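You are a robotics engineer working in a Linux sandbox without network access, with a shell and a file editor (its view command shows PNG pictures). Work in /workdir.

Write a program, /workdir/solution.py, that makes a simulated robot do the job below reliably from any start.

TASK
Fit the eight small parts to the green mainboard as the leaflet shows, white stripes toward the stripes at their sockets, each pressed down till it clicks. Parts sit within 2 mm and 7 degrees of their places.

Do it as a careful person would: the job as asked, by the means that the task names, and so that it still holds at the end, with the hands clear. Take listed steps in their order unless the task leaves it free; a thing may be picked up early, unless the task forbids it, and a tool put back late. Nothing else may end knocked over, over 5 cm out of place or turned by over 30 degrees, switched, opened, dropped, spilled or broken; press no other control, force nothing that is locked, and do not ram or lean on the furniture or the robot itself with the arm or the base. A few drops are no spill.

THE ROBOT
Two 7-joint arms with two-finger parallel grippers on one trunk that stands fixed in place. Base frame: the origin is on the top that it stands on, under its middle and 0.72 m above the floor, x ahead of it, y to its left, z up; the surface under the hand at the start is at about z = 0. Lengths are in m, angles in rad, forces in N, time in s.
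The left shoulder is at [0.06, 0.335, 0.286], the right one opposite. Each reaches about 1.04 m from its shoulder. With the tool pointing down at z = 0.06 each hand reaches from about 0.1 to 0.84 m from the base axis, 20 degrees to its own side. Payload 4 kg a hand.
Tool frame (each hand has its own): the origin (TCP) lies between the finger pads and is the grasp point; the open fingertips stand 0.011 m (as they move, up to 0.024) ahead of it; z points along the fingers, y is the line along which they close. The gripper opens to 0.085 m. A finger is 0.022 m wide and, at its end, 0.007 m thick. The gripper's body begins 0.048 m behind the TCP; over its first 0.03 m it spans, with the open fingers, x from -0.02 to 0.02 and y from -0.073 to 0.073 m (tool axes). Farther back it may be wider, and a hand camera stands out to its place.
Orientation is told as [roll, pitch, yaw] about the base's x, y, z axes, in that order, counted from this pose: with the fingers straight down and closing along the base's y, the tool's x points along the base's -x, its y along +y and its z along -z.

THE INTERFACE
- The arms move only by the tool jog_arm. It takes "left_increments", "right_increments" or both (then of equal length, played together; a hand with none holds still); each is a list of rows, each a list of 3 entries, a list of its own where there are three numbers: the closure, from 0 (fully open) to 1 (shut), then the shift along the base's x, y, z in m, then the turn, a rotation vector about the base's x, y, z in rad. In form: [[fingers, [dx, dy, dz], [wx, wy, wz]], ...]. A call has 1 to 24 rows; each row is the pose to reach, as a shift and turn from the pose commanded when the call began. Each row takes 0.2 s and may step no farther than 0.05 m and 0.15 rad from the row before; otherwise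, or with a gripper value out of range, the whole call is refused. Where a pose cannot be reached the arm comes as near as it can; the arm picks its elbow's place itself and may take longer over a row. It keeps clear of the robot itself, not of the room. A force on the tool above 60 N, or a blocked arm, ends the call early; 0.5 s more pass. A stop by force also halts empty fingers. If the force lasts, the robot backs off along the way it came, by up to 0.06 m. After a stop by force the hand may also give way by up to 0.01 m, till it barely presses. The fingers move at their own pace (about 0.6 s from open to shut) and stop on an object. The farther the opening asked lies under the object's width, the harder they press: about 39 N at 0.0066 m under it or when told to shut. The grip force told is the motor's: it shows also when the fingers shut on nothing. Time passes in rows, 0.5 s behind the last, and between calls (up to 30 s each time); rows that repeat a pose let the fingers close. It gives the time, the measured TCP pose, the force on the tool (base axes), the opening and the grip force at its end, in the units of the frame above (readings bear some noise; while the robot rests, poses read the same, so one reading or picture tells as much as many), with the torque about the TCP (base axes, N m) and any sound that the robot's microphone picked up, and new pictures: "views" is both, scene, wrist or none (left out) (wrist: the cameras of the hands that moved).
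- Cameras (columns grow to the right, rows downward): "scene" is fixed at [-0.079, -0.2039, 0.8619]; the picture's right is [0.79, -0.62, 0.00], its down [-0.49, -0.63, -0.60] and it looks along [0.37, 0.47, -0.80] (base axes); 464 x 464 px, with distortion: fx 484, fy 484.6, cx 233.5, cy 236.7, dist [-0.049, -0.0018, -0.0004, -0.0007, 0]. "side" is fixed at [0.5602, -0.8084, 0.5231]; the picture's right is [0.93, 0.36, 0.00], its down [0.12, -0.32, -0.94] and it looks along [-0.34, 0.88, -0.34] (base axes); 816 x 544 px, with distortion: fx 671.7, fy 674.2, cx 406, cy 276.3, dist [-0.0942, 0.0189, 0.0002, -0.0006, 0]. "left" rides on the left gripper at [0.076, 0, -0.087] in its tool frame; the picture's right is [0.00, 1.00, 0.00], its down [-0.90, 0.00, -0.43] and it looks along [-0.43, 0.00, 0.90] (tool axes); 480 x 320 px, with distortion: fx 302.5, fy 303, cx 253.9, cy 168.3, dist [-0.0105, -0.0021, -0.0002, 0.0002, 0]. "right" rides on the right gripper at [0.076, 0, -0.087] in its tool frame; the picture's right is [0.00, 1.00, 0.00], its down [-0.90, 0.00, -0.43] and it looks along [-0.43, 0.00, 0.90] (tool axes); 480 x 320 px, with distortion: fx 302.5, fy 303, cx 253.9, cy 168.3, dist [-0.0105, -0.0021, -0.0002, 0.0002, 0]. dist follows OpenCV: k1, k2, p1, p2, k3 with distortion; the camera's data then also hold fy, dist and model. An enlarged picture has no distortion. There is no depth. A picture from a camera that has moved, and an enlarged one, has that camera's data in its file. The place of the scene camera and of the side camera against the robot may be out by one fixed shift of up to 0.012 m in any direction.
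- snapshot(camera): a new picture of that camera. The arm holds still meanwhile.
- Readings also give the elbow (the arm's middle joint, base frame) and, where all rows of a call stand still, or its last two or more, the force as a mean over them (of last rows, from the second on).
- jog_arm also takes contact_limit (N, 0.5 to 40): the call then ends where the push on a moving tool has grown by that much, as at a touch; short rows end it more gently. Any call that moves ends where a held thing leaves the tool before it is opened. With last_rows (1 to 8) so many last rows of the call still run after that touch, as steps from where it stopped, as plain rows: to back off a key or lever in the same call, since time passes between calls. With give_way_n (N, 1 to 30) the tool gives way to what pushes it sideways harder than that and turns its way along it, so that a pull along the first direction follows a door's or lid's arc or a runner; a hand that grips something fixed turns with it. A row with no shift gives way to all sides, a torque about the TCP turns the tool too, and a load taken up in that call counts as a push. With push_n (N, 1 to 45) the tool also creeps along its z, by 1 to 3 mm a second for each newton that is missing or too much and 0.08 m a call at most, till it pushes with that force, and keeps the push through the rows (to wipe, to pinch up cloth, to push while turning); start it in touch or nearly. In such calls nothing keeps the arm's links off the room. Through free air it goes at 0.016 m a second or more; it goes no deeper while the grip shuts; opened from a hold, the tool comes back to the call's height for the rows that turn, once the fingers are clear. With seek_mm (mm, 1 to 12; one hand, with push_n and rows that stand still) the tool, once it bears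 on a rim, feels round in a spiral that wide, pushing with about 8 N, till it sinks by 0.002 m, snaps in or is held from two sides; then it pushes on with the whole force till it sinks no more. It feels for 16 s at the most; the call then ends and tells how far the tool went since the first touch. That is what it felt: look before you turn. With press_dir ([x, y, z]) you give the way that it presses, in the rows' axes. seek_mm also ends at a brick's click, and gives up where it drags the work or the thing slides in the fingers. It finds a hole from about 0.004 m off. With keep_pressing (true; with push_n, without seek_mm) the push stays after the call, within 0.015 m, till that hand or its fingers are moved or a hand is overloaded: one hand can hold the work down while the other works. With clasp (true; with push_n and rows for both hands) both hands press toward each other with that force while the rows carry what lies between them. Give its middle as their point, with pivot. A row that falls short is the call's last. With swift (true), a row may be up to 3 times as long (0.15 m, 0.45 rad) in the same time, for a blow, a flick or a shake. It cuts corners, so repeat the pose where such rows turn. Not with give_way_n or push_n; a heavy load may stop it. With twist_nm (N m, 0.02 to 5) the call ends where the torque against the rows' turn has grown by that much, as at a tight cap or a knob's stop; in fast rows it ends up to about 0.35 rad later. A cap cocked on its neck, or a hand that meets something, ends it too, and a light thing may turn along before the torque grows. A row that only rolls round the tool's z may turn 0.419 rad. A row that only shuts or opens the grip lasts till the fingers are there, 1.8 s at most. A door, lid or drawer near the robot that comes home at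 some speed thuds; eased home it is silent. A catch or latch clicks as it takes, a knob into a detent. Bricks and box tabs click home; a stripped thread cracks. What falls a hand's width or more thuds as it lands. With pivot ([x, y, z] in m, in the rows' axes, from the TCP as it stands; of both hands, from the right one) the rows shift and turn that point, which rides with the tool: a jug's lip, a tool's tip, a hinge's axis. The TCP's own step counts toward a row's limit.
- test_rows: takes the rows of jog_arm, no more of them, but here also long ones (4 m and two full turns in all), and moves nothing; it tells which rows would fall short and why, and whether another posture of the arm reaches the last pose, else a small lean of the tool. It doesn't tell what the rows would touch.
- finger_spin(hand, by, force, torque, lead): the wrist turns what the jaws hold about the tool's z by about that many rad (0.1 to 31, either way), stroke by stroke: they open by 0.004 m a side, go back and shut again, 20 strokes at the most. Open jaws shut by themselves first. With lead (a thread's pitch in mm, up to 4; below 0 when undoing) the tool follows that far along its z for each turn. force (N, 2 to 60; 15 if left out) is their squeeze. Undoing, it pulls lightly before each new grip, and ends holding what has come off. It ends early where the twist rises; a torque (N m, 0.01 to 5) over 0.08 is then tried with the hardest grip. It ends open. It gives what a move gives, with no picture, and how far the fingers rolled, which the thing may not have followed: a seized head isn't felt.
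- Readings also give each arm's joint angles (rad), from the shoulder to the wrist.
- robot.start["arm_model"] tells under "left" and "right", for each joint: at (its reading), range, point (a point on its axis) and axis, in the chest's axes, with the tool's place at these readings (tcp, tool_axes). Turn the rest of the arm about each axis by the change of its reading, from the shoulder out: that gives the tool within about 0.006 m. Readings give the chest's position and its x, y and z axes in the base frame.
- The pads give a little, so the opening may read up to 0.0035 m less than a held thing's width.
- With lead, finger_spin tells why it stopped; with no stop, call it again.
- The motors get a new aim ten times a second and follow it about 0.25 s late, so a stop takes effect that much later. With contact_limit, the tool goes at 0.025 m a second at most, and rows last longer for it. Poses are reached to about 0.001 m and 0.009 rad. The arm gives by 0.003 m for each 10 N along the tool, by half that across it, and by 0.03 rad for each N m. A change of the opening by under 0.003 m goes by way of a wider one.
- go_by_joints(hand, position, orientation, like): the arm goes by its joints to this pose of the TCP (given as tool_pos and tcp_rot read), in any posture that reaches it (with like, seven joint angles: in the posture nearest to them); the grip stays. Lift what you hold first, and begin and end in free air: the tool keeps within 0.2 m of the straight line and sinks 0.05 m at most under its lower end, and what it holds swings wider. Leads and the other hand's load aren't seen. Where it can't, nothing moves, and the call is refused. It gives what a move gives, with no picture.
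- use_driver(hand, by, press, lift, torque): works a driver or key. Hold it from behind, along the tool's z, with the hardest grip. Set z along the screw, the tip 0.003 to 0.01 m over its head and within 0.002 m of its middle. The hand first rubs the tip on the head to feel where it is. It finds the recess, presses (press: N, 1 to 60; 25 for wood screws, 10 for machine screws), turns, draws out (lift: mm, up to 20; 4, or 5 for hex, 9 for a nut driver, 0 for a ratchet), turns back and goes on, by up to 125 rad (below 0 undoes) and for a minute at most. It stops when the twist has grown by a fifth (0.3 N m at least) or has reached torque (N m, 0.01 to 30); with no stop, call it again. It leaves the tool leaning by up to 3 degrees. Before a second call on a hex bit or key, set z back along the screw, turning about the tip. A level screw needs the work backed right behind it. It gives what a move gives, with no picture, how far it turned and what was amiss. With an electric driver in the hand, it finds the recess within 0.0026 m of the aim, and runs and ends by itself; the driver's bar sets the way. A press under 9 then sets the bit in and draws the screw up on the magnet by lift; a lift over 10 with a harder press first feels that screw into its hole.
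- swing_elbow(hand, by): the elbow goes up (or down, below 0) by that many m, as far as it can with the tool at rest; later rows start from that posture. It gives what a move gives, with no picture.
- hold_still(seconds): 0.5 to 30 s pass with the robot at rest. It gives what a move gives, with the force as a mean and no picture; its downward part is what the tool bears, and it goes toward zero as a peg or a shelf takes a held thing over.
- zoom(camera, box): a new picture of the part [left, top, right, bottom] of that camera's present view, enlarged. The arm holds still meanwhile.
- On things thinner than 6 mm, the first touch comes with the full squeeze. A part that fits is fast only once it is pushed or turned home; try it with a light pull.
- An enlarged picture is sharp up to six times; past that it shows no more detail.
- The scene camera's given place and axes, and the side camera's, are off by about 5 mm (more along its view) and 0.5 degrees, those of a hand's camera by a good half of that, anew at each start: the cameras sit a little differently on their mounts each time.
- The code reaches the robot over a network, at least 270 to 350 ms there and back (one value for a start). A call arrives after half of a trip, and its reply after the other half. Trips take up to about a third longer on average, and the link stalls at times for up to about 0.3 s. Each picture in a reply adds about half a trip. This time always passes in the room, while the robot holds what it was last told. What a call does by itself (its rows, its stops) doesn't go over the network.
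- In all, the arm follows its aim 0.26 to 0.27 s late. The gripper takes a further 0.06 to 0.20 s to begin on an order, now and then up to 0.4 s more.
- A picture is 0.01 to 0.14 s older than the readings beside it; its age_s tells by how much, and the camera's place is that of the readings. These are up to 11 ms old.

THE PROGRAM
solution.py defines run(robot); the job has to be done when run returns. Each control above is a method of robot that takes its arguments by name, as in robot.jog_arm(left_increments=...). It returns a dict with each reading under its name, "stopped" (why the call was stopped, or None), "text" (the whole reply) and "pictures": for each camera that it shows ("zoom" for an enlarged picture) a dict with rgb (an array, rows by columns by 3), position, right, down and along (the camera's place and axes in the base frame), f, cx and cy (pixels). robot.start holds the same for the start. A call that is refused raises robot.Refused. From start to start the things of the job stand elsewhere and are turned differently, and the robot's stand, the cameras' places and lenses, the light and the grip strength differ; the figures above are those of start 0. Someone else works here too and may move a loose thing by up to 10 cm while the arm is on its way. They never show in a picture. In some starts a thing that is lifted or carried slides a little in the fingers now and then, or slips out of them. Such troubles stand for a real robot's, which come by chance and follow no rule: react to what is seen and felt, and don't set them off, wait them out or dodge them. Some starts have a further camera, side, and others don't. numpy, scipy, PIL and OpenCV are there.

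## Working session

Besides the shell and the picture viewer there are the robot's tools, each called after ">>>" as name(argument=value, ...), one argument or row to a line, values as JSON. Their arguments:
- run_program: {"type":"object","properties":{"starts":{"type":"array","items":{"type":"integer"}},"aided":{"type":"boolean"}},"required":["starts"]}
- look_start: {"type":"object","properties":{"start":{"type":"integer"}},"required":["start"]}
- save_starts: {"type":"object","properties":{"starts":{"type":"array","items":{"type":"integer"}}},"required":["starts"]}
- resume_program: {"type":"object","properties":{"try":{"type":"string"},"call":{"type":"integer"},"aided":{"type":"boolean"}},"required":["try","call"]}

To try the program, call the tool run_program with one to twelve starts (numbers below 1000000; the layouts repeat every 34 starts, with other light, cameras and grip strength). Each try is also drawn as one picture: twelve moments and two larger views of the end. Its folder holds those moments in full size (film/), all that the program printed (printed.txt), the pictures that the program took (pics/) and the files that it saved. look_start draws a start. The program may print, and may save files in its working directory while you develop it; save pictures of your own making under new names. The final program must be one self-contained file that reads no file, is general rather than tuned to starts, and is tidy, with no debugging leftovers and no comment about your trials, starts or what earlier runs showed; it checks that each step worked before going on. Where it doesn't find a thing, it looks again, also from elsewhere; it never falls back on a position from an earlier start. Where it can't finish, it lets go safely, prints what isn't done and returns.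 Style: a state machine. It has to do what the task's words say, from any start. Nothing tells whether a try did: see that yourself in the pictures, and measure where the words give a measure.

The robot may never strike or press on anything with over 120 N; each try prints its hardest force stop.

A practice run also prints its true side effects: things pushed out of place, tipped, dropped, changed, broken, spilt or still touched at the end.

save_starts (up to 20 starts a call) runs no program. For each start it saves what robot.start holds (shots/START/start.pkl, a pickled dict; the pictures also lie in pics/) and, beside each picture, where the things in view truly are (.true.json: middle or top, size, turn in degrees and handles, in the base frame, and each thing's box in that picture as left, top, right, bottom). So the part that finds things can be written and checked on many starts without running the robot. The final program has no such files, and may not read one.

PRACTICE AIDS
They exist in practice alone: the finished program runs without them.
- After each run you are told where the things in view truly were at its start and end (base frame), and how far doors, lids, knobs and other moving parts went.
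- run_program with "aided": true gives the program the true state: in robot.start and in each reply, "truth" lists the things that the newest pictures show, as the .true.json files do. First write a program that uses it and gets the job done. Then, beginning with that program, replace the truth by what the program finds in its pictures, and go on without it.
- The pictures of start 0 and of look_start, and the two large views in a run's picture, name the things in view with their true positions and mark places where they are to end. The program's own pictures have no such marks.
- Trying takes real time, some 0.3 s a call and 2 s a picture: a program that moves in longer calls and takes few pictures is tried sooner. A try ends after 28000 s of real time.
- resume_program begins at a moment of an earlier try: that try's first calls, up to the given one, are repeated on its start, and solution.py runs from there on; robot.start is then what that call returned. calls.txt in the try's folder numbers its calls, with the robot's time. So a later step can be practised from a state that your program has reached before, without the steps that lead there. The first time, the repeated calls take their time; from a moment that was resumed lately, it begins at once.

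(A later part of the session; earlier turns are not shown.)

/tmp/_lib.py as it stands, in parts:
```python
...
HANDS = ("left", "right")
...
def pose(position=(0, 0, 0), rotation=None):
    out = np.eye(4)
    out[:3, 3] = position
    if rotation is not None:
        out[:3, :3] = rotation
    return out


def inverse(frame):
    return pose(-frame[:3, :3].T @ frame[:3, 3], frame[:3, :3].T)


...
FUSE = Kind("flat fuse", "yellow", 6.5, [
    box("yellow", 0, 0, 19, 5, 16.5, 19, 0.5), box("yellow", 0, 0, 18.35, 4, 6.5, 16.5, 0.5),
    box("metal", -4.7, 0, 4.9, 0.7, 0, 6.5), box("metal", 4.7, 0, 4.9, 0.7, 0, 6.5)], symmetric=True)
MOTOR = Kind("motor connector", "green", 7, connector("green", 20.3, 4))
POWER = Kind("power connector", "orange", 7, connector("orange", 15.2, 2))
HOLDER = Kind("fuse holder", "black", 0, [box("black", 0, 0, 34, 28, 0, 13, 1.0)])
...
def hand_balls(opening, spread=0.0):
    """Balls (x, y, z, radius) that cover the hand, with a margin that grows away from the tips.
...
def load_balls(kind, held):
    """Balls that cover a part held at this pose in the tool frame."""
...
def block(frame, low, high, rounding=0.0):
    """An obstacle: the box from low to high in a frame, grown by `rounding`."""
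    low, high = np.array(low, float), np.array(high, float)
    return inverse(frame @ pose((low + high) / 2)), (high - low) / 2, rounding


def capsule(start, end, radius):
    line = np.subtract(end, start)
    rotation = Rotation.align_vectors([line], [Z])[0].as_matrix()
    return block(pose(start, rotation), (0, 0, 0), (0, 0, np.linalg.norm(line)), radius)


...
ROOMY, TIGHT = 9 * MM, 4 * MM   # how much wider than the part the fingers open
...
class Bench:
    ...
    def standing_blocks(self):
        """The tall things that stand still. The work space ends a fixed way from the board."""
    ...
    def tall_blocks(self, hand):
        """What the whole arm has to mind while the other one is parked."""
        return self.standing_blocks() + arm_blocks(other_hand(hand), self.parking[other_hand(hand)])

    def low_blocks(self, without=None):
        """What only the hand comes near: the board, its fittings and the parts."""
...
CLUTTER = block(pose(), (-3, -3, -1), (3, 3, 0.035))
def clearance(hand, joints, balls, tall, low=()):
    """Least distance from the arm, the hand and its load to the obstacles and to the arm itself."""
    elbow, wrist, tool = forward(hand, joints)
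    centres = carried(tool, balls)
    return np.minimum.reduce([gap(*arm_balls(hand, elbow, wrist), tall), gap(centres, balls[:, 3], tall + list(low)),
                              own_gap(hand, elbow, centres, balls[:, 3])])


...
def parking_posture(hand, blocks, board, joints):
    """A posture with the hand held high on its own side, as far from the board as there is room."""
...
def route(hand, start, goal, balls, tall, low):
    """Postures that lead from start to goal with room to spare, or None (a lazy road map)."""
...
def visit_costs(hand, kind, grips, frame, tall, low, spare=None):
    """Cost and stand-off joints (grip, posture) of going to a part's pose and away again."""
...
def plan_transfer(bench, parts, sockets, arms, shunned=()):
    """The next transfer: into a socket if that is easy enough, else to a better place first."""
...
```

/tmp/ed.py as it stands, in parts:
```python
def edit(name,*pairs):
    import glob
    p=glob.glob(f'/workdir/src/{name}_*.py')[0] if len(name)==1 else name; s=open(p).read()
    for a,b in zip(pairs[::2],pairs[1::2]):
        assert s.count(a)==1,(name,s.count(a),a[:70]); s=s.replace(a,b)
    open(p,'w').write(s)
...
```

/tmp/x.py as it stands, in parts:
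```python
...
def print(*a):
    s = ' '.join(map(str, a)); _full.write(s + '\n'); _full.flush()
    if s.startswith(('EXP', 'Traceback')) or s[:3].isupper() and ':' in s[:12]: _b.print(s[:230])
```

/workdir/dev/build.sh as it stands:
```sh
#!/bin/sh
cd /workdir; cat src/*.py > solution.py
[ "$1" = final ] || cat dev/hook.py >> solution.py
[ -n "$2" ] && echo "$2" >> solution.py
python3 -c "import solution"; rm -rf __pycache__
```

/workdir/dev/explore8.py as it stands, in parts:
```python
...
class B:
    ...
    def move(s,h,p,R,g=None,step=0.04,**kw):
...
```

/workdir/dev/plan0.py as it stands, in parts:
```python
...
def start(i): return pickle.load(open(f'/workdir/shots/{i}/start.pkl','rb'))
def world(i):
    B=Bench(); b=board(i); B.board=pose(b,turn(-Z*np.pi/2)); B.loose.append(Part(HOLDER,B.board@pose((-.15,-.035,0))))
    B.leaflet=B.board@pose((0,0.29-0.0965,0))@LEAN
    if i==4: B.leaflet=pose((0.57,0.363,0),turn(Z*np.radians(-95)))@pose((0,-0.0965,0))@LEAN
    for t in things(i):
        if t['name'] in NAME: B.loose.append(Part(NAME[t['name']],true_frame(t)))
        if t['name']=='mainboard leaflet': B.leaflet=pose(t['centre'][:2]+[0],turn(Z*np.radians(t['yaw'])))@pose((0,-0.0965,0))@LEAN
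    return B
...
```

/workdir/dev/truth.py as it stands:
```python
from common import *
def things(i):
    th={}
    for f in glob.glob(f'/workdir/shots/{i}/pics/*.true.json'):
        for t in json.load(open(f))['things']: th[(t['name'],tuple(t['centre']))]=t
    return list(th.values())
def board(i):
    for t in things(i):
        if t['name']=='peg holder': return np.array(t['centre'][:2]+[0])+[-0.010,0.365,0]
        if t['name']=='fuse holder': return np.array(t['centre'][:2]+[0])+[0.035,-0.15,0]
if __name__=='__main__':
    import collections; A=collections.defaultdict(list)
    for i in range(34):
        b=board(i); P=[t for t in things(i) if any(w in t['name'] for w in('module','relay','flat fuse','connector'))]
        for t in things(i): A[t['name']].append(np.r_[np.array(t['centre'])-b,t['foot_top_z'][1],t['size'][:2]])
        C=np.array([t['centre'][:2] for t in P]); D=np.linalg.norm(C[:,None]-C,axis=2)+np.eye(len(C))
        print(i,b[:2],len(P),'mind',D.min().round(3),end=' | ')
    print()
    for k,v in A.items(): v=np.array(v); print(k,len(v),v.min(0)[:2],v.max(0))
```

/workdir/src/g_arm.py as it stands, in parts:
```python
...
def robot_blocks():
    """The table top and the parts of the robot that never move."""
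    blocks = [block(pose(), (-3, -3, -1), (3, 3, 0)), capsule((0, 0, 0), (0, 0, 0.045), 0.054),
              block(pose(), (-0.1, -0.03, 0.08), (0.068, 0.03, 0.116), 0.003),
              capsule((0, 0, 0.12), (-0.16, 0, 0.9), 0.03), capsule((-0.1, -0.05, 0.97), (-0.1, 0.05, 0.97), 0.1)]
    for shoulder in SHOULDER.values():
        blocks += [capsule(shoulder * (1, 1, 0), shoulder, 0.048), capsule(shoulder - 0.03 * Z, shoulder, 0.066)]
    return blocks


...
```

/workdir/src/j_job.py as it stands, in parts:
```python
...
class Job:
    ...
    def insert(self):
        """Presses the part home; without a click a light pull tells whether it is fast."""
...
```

```bash
cd /workdir; export OMP_NUM_THREADS=1 OPENBLAS_NUM_THREADS=1; cat > dev/t7.py <<'E'
from plan0 import *
i=12
B=world(i); S=start(i); Q={h:np.array(S[h+'_joint angles']) for h in HANDS}
print([t for t in things(i) if 'flat' in t['name']])
for h in HANDS: B.parking[h]=parking_posture(h,B.standing_blocks(),B.board,Q[h]); Q[h]=B.parking[h]
B.loose=[p for p in B.loose if p.kind in (FUSE,MOTOR,POWER,HOLDER)]; B.seated=set(range(5))
p=[p for p in B.loose if p.kind is FUSE][0]
for k in range(2):
    arms={h:(Q[h],0.7*(h=='left')) for h in HANDS}
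    m=plan_transfer(B,[p],[5],arms); h=m.hand; print(m.hand,m.cost,m.grip.family,m.socket,m.goal.round(3),m.joints)
    Q[h]=m.joints
    c,j=visit_costs(h,FUSE,[m.grip],m.goal,B.tall_blocks(h),B.low_blocks(p),TIGHT); print(c)
    balls=np.vstack([hand_balls(m.grip.width),load_balls(FUSE,inverse(m.grip.tool))])
    for n in np.flatnonzero(np.isfinite(c[0])):
        t=time.time(); r=route(h,Q[h],j[0,n],balls,B.tall_blocks(h),B.low_blocks(p)); print(n,j[0,n],clearance(h,j[0,n][None],balls,B.tall_blocks(h),B.low_blocks(p)+[CLUTTER]),r and len(r),round(time.time()-t,1))
    p.frame=m.goal
E
python3 dev/t7.py
```

```text
[{'name': 'flat fuse', 'centre': [0.275, 0.193, 0.005], 'size': [0.019, 0.005, 0.019], 'yaw': 91.0, 'tilt': 106, 'foot_top_z': [0.0, 0.01]}]
right 8.761395518027136 (0, 260, 1) None [[ 0.707 -0.035  0.706  0.273]
 [ 0.707  0.035 -0.706 -0.013]
 [ 0.     0.999  0.05   0.002]
 [ 0.     0.     0.     1.   ]] [ 1.103  0.842 -0.     1.248 -0.104  1.104  2.105]
[[0.    0.315 0.12    inf 0.12  0.12  0.736 0.736 0.24  0.754   inf   inf 0.38    inf]]
0 [ 1.133  0.513 -0.     1.971  0.309  0.76   0.988] [0.039] 1 0.0
1 [ 1.133  0.513 -0.     1.971 -2.833 -0.76  -2.154] [0.039] 1 0.1
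2 [ 1.524  0.57   0.552  1.971 -0.105  0.731  1.399] [0.039] 1 0.0
4 [ 0.742  0.57  -0.552  1.971  0.649  0.89   0.649] [0.039] 1 0.0
5 [ 0.742  0.57  -0.552  1.971 -2.492 -0.89  -2.492] [0.039] 1 0.1
6 [ 1.776  0.715  0.971  1.971 -0.491  0.814  1.783] [0.015] 2 0.3
7 [ 1.776  0.715  0.971  1.971  2.65  -0.814 -1.358] [0.015] 2 0.5
8 [ 0.49   0.715 -0.971  1.971  0.892  1.086  0.409] [0.039] 2 0.3
9 [ 0.49   0.715 -0.971  1.971 -2.25  -1.086 -2.732] [0.039] 1 0.1
12 [ 0.353  0.937 -1.317  1.971  1.085  1.359  0.219] [0.039] 2 0.3
right 4.729187680525837 (0, 300, -1) 5 [[-0.    -1.     0.     0.177]
 [ 1.    -0.     0.     0.172]
 [ 0.     0.     1.     0.02 ]
 [ 0.     0.     0.     1.   ]] [ 0.505  0.562  0.     2.024 -0.65   0.81  -0.775]
[[  inf   inf   inf   inf   inf   inf 0.504 0.504 1.001 1.001 0.38    inf   inf   inf]]
6 [ 2.334  1.13   0.673  1.491  0.432  1.068 -2.173] [0.036] None 30.7
7 [ 2.334  1.13   0.673  1.491 -2.71  -1.068  0.968] [0.036] None 42.6
8 [ 1.599  1.13  -0.673  1.491  1.344  1.785 -2.735] [0.011] 2 0.3
9 [ 1.599  1.13  -0.673  1.491 -1.797 -1.785  0.407] [0.011] 2 1.2
10 [ 2.477  1.28   1.012  1.491  0.051  1.003 -1.869] [0.039] None 38.7
```

```bash
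cd /workdir; export OMP_NUM_THREADS=1 OPENBLAS_NUM_THREADS=1; python3 - <<'E'
import sys; sys.path.insert(0,'dev'); from ed import *
edit('g','''    """The table top and the parts of the robot that never move."""''','''    """The table top, the parts of the robot that never move, and a wall that keeps the arms before its mast."""''',
'''capsule((-0.1, -0.05, 0.97), (-0.1, 0.05, 0.97), 0.1)]''','''capsule((-0.1, -0.05, 0.97), (-0.1, 0.05, 0.97), 0.1),
              block(pose(), (-1, -0.005, 0), (-0.13, 0.005, 1))]''')
E
python3 dev/t7.py; cat src/f_find.py
```

```text
[{'name': 'flat fuse', 'centre': [0.275, 0.193, 0.005], 'size': [0.019, 0.005, 0.019], 'yaw': 91.0, 'tilt': 106, 'foot_top_z': [0.0, 0.01]}]
right 8.865336096570067 (0, 260, -1) None [[-1.    -0.     0.     0.28 ]
 [ 0.    -0.05   0.999 -0.029]
 [ 0.     0.999  0.05   0.002]
 [ 0.     0.     0.     1.   ]] [ 1.103  0.842 -0.     1.248 -0.104  1.104 -1.036]
[[0.5   0.5   0.17  0.17  0.613   inf 0.29  0.29  0.29  1.059   inf   inf 0.43  0.43 ]]
0 [ 0.824  0.398  0.     2.206 -0.399  0.4    1.104] [0.039] 1 0.0
1 [ 0.824  0.398  0.     2.206  2.743 -0.4   -2.038] [0.039] 2 0.7
2 [ 1.323  0.471  0.659  2.206 -0.9    0.584  1.604] [0.039] 1 0.0
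3 [ 1.323  0.471  0.659  2.206  2.242 -0.584 -1.537] [0.039] 2 0.6
4 [ 0.326  0.471 -0.659  2.206  0.378  0.397  0.328] [0.039] 1 0.0
6 [ 1.59   0.641  1.092  2.206 -1.138  0.836  1.841] [0.039] 2 0.3
7 [ 1.59   0.641  1.092  2.206  2.004 -0.836 -1.301] [0.039] 2 0.7
8 [ 0.059  0.641 -1.092  2.206  0.89   0.577 -0.183] [0.039] 2 0.3
9 [ 0.059  0.641 -1.092  2.206 -2.251 -0.577  2.959] [0.039] 1 0.0
12 [-0.057  0.885 -1.415  2.206  1.16   0.873 -0.451] [0.039] 2 0.2
13 [-0.057  0.885 -1.415  2.206 -1.981 -0.873  2.69 ] [0.039] 1 0.0
right 4.406363806001594 (0, 320, 1) 5 [[ 0.     1.     0.     0.177]
 [-1.     0.     0.     0.172]
 [ 0.     0.     1.     0.02 ]
 [ 0.     0.     0.     1.   ]] [ 1.362  1.104  0.337  1.117  0.05   1.699 -2.669]
[[0.    0.    0.12  0.12  0.12  0.501 0.281 0.281 0.24    inf 1.197 1.197 0.38  0.772]]
0 [ 0.945  0.986 -0.     1.131 -0.55   1.495 -0.768] [0.047] 2 0.4
1 [ 0.945  0.986 -0.     1.131  2.592 -1.495  2.374] [0.047] 2 3.2
2 [ 1.104  1.01   0.354  1.131 -0.791  1.609 -0.624] [0.047] 2 0.4
3 [ 1.104  1.01   0.354  1.131  2.351 -1.609  2.517] [0.047] 2 2.6
4 [ 0.785  1.01  -0.354  1.131 -0.292  1.42  -0.935] [0.047] 2 0.2
5 [ 0.785  1.01  -0.354  1.131  2.849 -1.42   2.206] [0.047] 2 2.5
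6 [ 1.241  1.078  0.69   1.131 -1.016  1.752 -0.511] [0.047] 2 0.3
7 [ 1.241  1.078  0.69   1.131  2.125 -1.752  2.631] [0.047] 2 2.6
8 [ 0.648  1.078 -0.69   1.131 -0.024  1.391 -1.118] [0.047] 2 0.5
10 [ 1.354  1.2    1.05   1.131 -1.269  1.946 -0.419] [0.047] 2 0.2
11 [ 1.354  1.2    1.05   1.131  1.873 -1.946  2.723] [0.047] 2 2.6
12 [ 0.535  1.2   -1.05   1.131  0.29   1.42  -1.333] [0.047] 2 0.8
13 [ 0.535  1.2   -1.05   1.131 -2.852 -1.42   1.809] [0.047] 3 25.3
# ---------------------------------------------------------------- finding things

FINE = np.array([2, 1, 0.6]) * MM
SEARCH_AREA = ((-0.45, 0.38), (-0.36, 0.34))    # about the board, in its frame


def top_down(view, frame, area, pitch):
    """A grid of points in a frame's plane, their tones in the view, and which are in the picture."""
    grid = np.meshgrid(*[np.arange(low, high, pitch) for low, high in area], [0.0])
    points = apply(frame, np.stack(grid, -1)[:, :, 0])
    pixels = view.project(points)
    inside = view.holds(pixels) & ((points - view.eye) @ view.frame[:3, 2] > 0.03)
    return points, tone(sample(view.rgb, pixels)), inside


def peaks(response, window, least):
    """Cells where the response is the highest within the window, the strongest first."""
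    response, cells = response.copy(), []
    while response.max() > least and len(cells) < 25:
        row, column = np.unravel_index(response.argmax(), response.shape)
        cells.append((row, column))
        response[max(row - window, 0):row + window + 1, max(column - window, 0):column + window + 1] = 0
    return cells


def best_fit(fits):
    return max(fits, key=lambda fit: fit[1], default=(None, 0.0))


def refit_board(view, guess, span, others=()):
    """The board's pose near a guess and how well it agrees."""
    slack, fits = slack_of([0.008, 0.008, 0.005], [0.012, 0.012, 0.04]), []
    for height in (0, -0.006, 0.006):
        turns = [guess @ pose(height * Z, turn(yaw * Z)) for yaw in (0, -0.04, 0.04)]
        start = search(view, ROUGH_BOARD, turns, span, 0.0015, others)[0][1]
        fits.append(fit_edges([view], BOARD, start, slack, np.array([3, 2, 1.5, 1]) * MM, others))
    return best_fit(fits)


def locate_board(view):
    """The board's pose, sought at the greenest patches of a view, and how well it agrees."""
    points, tones, inside = top_down(view, pose(PCB_TOP * MM * Z), ((-0.3, 1), (-1, 1)), 0.005)
    if not inside.any():
        return None, 0.0
    green = inside & (tones[..., 0] < np.median(tones[inside, 0]) - 0.4) & (tones[..., 2] > 2.8)
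    slack, fits = slack_of([0.008, 0.008, 0.003], [0.006, 0.006, 0.06]), []
    for cell in peaks(cv2.GaussianBlur(green.astype(np.float32), (0, 0), 8), 20, 0.12)[:4]:
        turns = [pose(points[cell] * (1, 1, 0), turn(yaw * Z)) for yaw in np.radians(np.arange(0, 360, 6))]
        fits += [fit_edges([view], BOARD, guess, slack, np.array([5, 3, 2]) * MM)
                 for _, guess in search(view, ROUGH_BOARD, turns, 0.04, 0.0025)[:3]]
        if best_fit(fits)[1] > 0.45:
            break
    return best_fit(fits)


def locate_leaflet(views, board):
    """The pose of the leaflet that leans behind the board and how well it agrees."""
    turns = [board @ pose((x, y, 0), turn(yaw * Z)) @ LEAN
             for x in np.arange(-0.15, 0.16, 0.06) for y in (0.14, 0.2, 0.26) for yaw in np.arange(-0.3, 0.31, 0.1)]
    showing = [view for view in views if view.holds(view.project(apply(board @ pose(0.2 * Y) @ LEAN, LEAFLET.points))).mean() > 0.2]
    guesses = [frame for view in showing[:3] for _, frame in search(view, LEAFLET, turns, 0.04, 0.006)[:4]]
    slack = slack_of([0.02, 0.02, 0.003], [0.01, 0.01, 0.06])
    return best_fit(fit_edges(views, LEAFLET, guess, slack, np.array([14, 8, 5]) * MM) for guess in guesses)


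def likeness(difference, wanted):
    """How much a difference of tones from the ground is like the wanted one (0 to 1)."""
    weights = np.array([1, 1, 0.22])
    difference, wanted = difference * weights, wanted * weights
    square = np.sum(wanted ** 2, axis=-1)
    along = np.sum(difference * wanted, axis=-1) / (square + 1e-6)
    cosine = np.sum(unit(difference) * unit(wanted), axis=-1)
    return np.clip(2.5 * along - 0.5, 0, 1) * np.clip(3.5 - along, 0, 1) * np.exp((cosine - 1) / 0.07) * (square > 0.05)


def spots(view, board, bodies, screens):
    """Where a view differs from the known bodies toward a kind's colour: (kind, place), clearest first.

    Nothing is sought behind the screens.
    """
    points, tones, inside = top_down(view, shifted(board, 0.012 * Z), SEARCH_AREA, 0.002)
    inside &= unit(view.eye - points)[..., 2] > 0.3
    _, material, _, body = cast_scene(bodies + screens + view.cover, view.eye, unit(points[inside] - view.eye))
    expected, hidden = np.zeros(inside.shape, int), ~inside
    expected[inside], hidden[inside] = material, body >= len(bodies)
    table = ~hidden & (expected == MATERIAL["table"]) & (np.abs(apply(inverse(board), points)[..., 1]) < 0.25)
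    if table.sum() < 400:
        return []
    cast = np.median(tones[table], axis=0) - TONES[MATERIAL["table"]]
    found = []
    for kind in KINDS + (HOLDER,):
        like = likeness(tones - cast - TONES[expected], TONES[MATERIAL[kind.colour]] - TONES[expected])
        like = like * ~cv2.dilate(np.uint8(hidden | (expected == MATERIAL[kind.colour])), np.ones((3, 3))).astype(bool)
        near, around = (cv2.GaussianBlur(like, (0, 0), size / 0.002) for size in (kind.shape.radius / 4, 0.025))
        response = near - 1.5 * around
        found += [(response[cell], kind, points[cell]) for cell in peaks(response, 10, 0.15)]
    return [(kind, place) for _, kind, place in sorted(found, key=lambda spot: -spot[0])]


def distinct(results, count):
    """The best poses of a search that differ clearly in their turn."""
    frames = []
    for _, frame in results:
        if len(frames) < count and all(apart(frame, other)[1] > 0.3 for other in frames):
            frames.append(frame)
    return frames


def turned(frame, kind, yaw):
    """A part's pose turned about the upright through its centre."""
    return nudged(frame, np.r_[0, 0, 0, yaw * Z], apply(frame, kind.shape.centre))


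def has_colour(view, kind, frame):
    """Whether the picture shows the kind's hue where the part would be."""
    wanted = TONES[MATERIAL[kind.colour], :2]
    main = kind.shape.material == MATERIAL[kind.colour]
    shares = np.random.default_rng(0).random((100, main.sum(), 3))
    points = apply(frame, kind.shape.low[main] + shares * (kind.shape.high - kind.shape.low)[main])
    hues = tone(sample(view.rgb, view.project(points))).reshape(-1, 3)[:, :2]
    if kind.plain:
        usual = np.median(hues, axis=0)
        return np.linalg.norm(usual) < 0.4 and np.mean(np.linalg.norm(hues - usual, axis=1) < 0.17) > 0.55
    return np.mean((unit(hues) @ unit(wanted) > 0.85) & (hues @ wanted > 0.3 * wanted @ wanted)) > 0.3


def lacks_stripe(view, kind, frame, others):
    """Whether the place of the white stripe is in plain sight and yet does not look white."""
    if MATERIAL["white"] not in kind.shape.material or unit(view.eye - frame[:3, 3]) @ frame[:3, 2] < 0.5:
        return False
    index = list(kind.shape.material).index(MATERIAL["white"])
    low, high = kind.shape.low[index], kind.shape.high[index]
    line = apply(frame, low + (np.outer(np.linspace(0.05, 0.95, 40), X) + (0, 0.5, 1)) * (high - low))
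    bodies = [(kind.shape, frame)] + list(others) + view.cover
    seen = view.holds(view.project(line))
    for slide in np.array([X + Y, X - Y, Y - X, -X - Y]) @ frame[:3, :3].T * 0.6 * MM:
        seen &= cast_scene(bodies, view.eye, unit(line + slide - view.eye))[1] == MATERIAL["white"]
    if seen.sum() < 6:
        return False
    stripe, body = tone(sample(view.rgb, view.project(np.array([line, line + 2.1 * MM * frame[:3, 1]])[:, seen])))
    white = (np.abs(stripe[:, 0]) < 0.35) & (stripe[:, 1] > -0.35)
    if kind.colour == "grey":
        white &= stripe[:, 2] > body[:, 2] + 0.15
    pixels = np.random.default_rng(0).random((1, 200, 2)) * (view.size - 1)
    bare = cast_scene(bodies, view.eye, view.rays(pixels))[3] < 0
    if bare.sum() > 50:
        table = np.median(tone(sample(view.rgb, pixels))[0, bare], axis=0)
        white &= (stripe[:, 1] < table[1] - 0.09) | (stripe[:, 2] > table[2] + 0.2)
    return white.mean() < 0.5


def fit_part(view, kind, guess, slack, reaches, others):
    """Like fit_edges for a part; a pose that lacks its stripe counts half."""
    frame, agreement = fit_edges([view], kind.shape, guess, slack, reaches, others)
    return frame, agreement * (0.5 if lacks_stripe(view, kind, frame, others) else 1)


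def seems_reversed(view, kind, frame, others):
    """Whether the picture agrees better with the part turned end for end."""
    slack = slack_of([0.001, 0.002, 0.001], [0.02] * 3, frame[:3, :3])
    guesses = [frame] + [frame @ pose(slide * Y, HALF_TURN) for slide in (0, -0.003, 0.003)]
    own, *turned_round = [fit_part(view, kind, guess, slack, FINE, others)[1] for guess in guesses]
    return max(turned_round) > 1.05 * own


def locate_part(view, kind, place, grounds, others, toppled):
    """The pose of a part seen near a place and how well it agrees.

    The part rests at one of the heights `grounds`; it is in its usual rest unless it may have toppled.
    """
    fits, raised = [], bool(max(grounds) > 0)
    slack = slack_of([0.003, 0.003, 0.006], [0.25, 0.25, 0.15]) if raised else \
        slack_of([0.003, 0.003, 0.0002], [0.002, 0.002, 0.15])
    for rests, favour in ((kind.rests[:1], 1.0), (kind.rests[1:], 0.88))[:1 + toppled]:
        guesses = []
        for rest, ground in itertools.product(rests, grounds):
            foot = view.on_plane(view.project(place), ground + apply(rest, kind.shape.centre)[2])[0] * (1, 1, 0)
            guesses += [pose(foot + ground * Z, turn(yaw * Z)) @ rest for yaw in np.radians(np.arange(0, 360, 12))]
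        frames = distinct(search(view, kind.rough, guesses, 0.014, 0.001), 3 + len(rests))
        frames.append(turned(frames[0], kind, math.pi))
        for frame in frames:
            if has_colour(view, kind, frame):
                turns = [turned(frame, kind, yaw) for yaw in (0, -0.07, 0.07)]
                frame = search(view, kind.rough, turns, 0.004, 0.0005)[0][1]
                frame, agreement = fit_part(view, kind, frame, slack, np.r_[[3 * MM] * raised, FINE], others)
                fits.append((frame, favour * agreement))
        if not fits or best_fit(fits)[1] > 0.42:
            break
    return best_fit(fits)


def locate_held(view, kind, tool, held, others):
    """The pose of a part in the tool frame, sought near the last known one, and how well it agrees."""
    axes, guess = tool[:3, :3], tool @ held
    slack = slack_of([0.002, 0.001, 0.002], [0.02, 0.08, 0.02], axes)
    frame, agreement = fit_edges([view], kind.shape, guess, slack, FINE, others)
    if agreement < 0.42:
        pinch = apply(tool, 0.016 * Z)
        guesses = [nudged(guess, np.r_[axes @ (x, 0, z), angle * axes[:, 1]], pinch)
                   for x in np.array([-4, 0, 4]) * MM for z in np.array([-4, 0, 4, 8]) * MM for angle in (-0.3, 0, 0.3)]
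        rough = [fit_edges([view], kind.rough, start, slack, [3 * MM, 1.5 * MM], others) for start in guesses]
        moved = best_fit(fit_edges([view], kind.shape, start, slack, FINE, others)
                         for start, _ in sorted(rough, key=lambda fit: -fit[1])[:4])
        if moved[1] > 1.3 * agreement:
            frame, agreement = moved
    return inverse(tool) @ frame, agreement


def calibrate_mount(sightings, board):
    """The camera's pose on the hand, the board's pose and each sighting's misfit.

    A sighting is the tool's pose and the board's pose in the camera's frame.
    """
    def varied(frame, step):
        return frame @ pose(step[:3], turn(step[3:]))

    def misfit(steps):
        mount, frame = varied(NOMINAL_MOUNT, steps[:6]), varied(board, steps[6:])
        errors = [inverse(frame) @ tool @ mount @ seen for tool, seen in sightings]
        return np.concatenate([np.r_[error[:3, 3] / 0.0003, turn_vector(error) / 0.004] for error in errors]
                              + [steps[:3] / 0.004, steps[3:6] / 0.008, [frame[2, 3] / 0.0005], frame[2, :2] / 0.002])

    result = least_squares(misfit, np.zeros(12), loss="soft_l1", f_scale=2.0, x_scale=0.001)
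    misfits = np.abs(result.fun[:6 * len(sightings)]).reshape(-1, 6).max(1)
    return varied(NOMINAL_MOUNT, result.x[:6]), varied(board, result.x[6:]), misfits
```

```bash
cd /workdir; dev/build.sh dev "_TRUTH = True"
```

```text
(no output)
```

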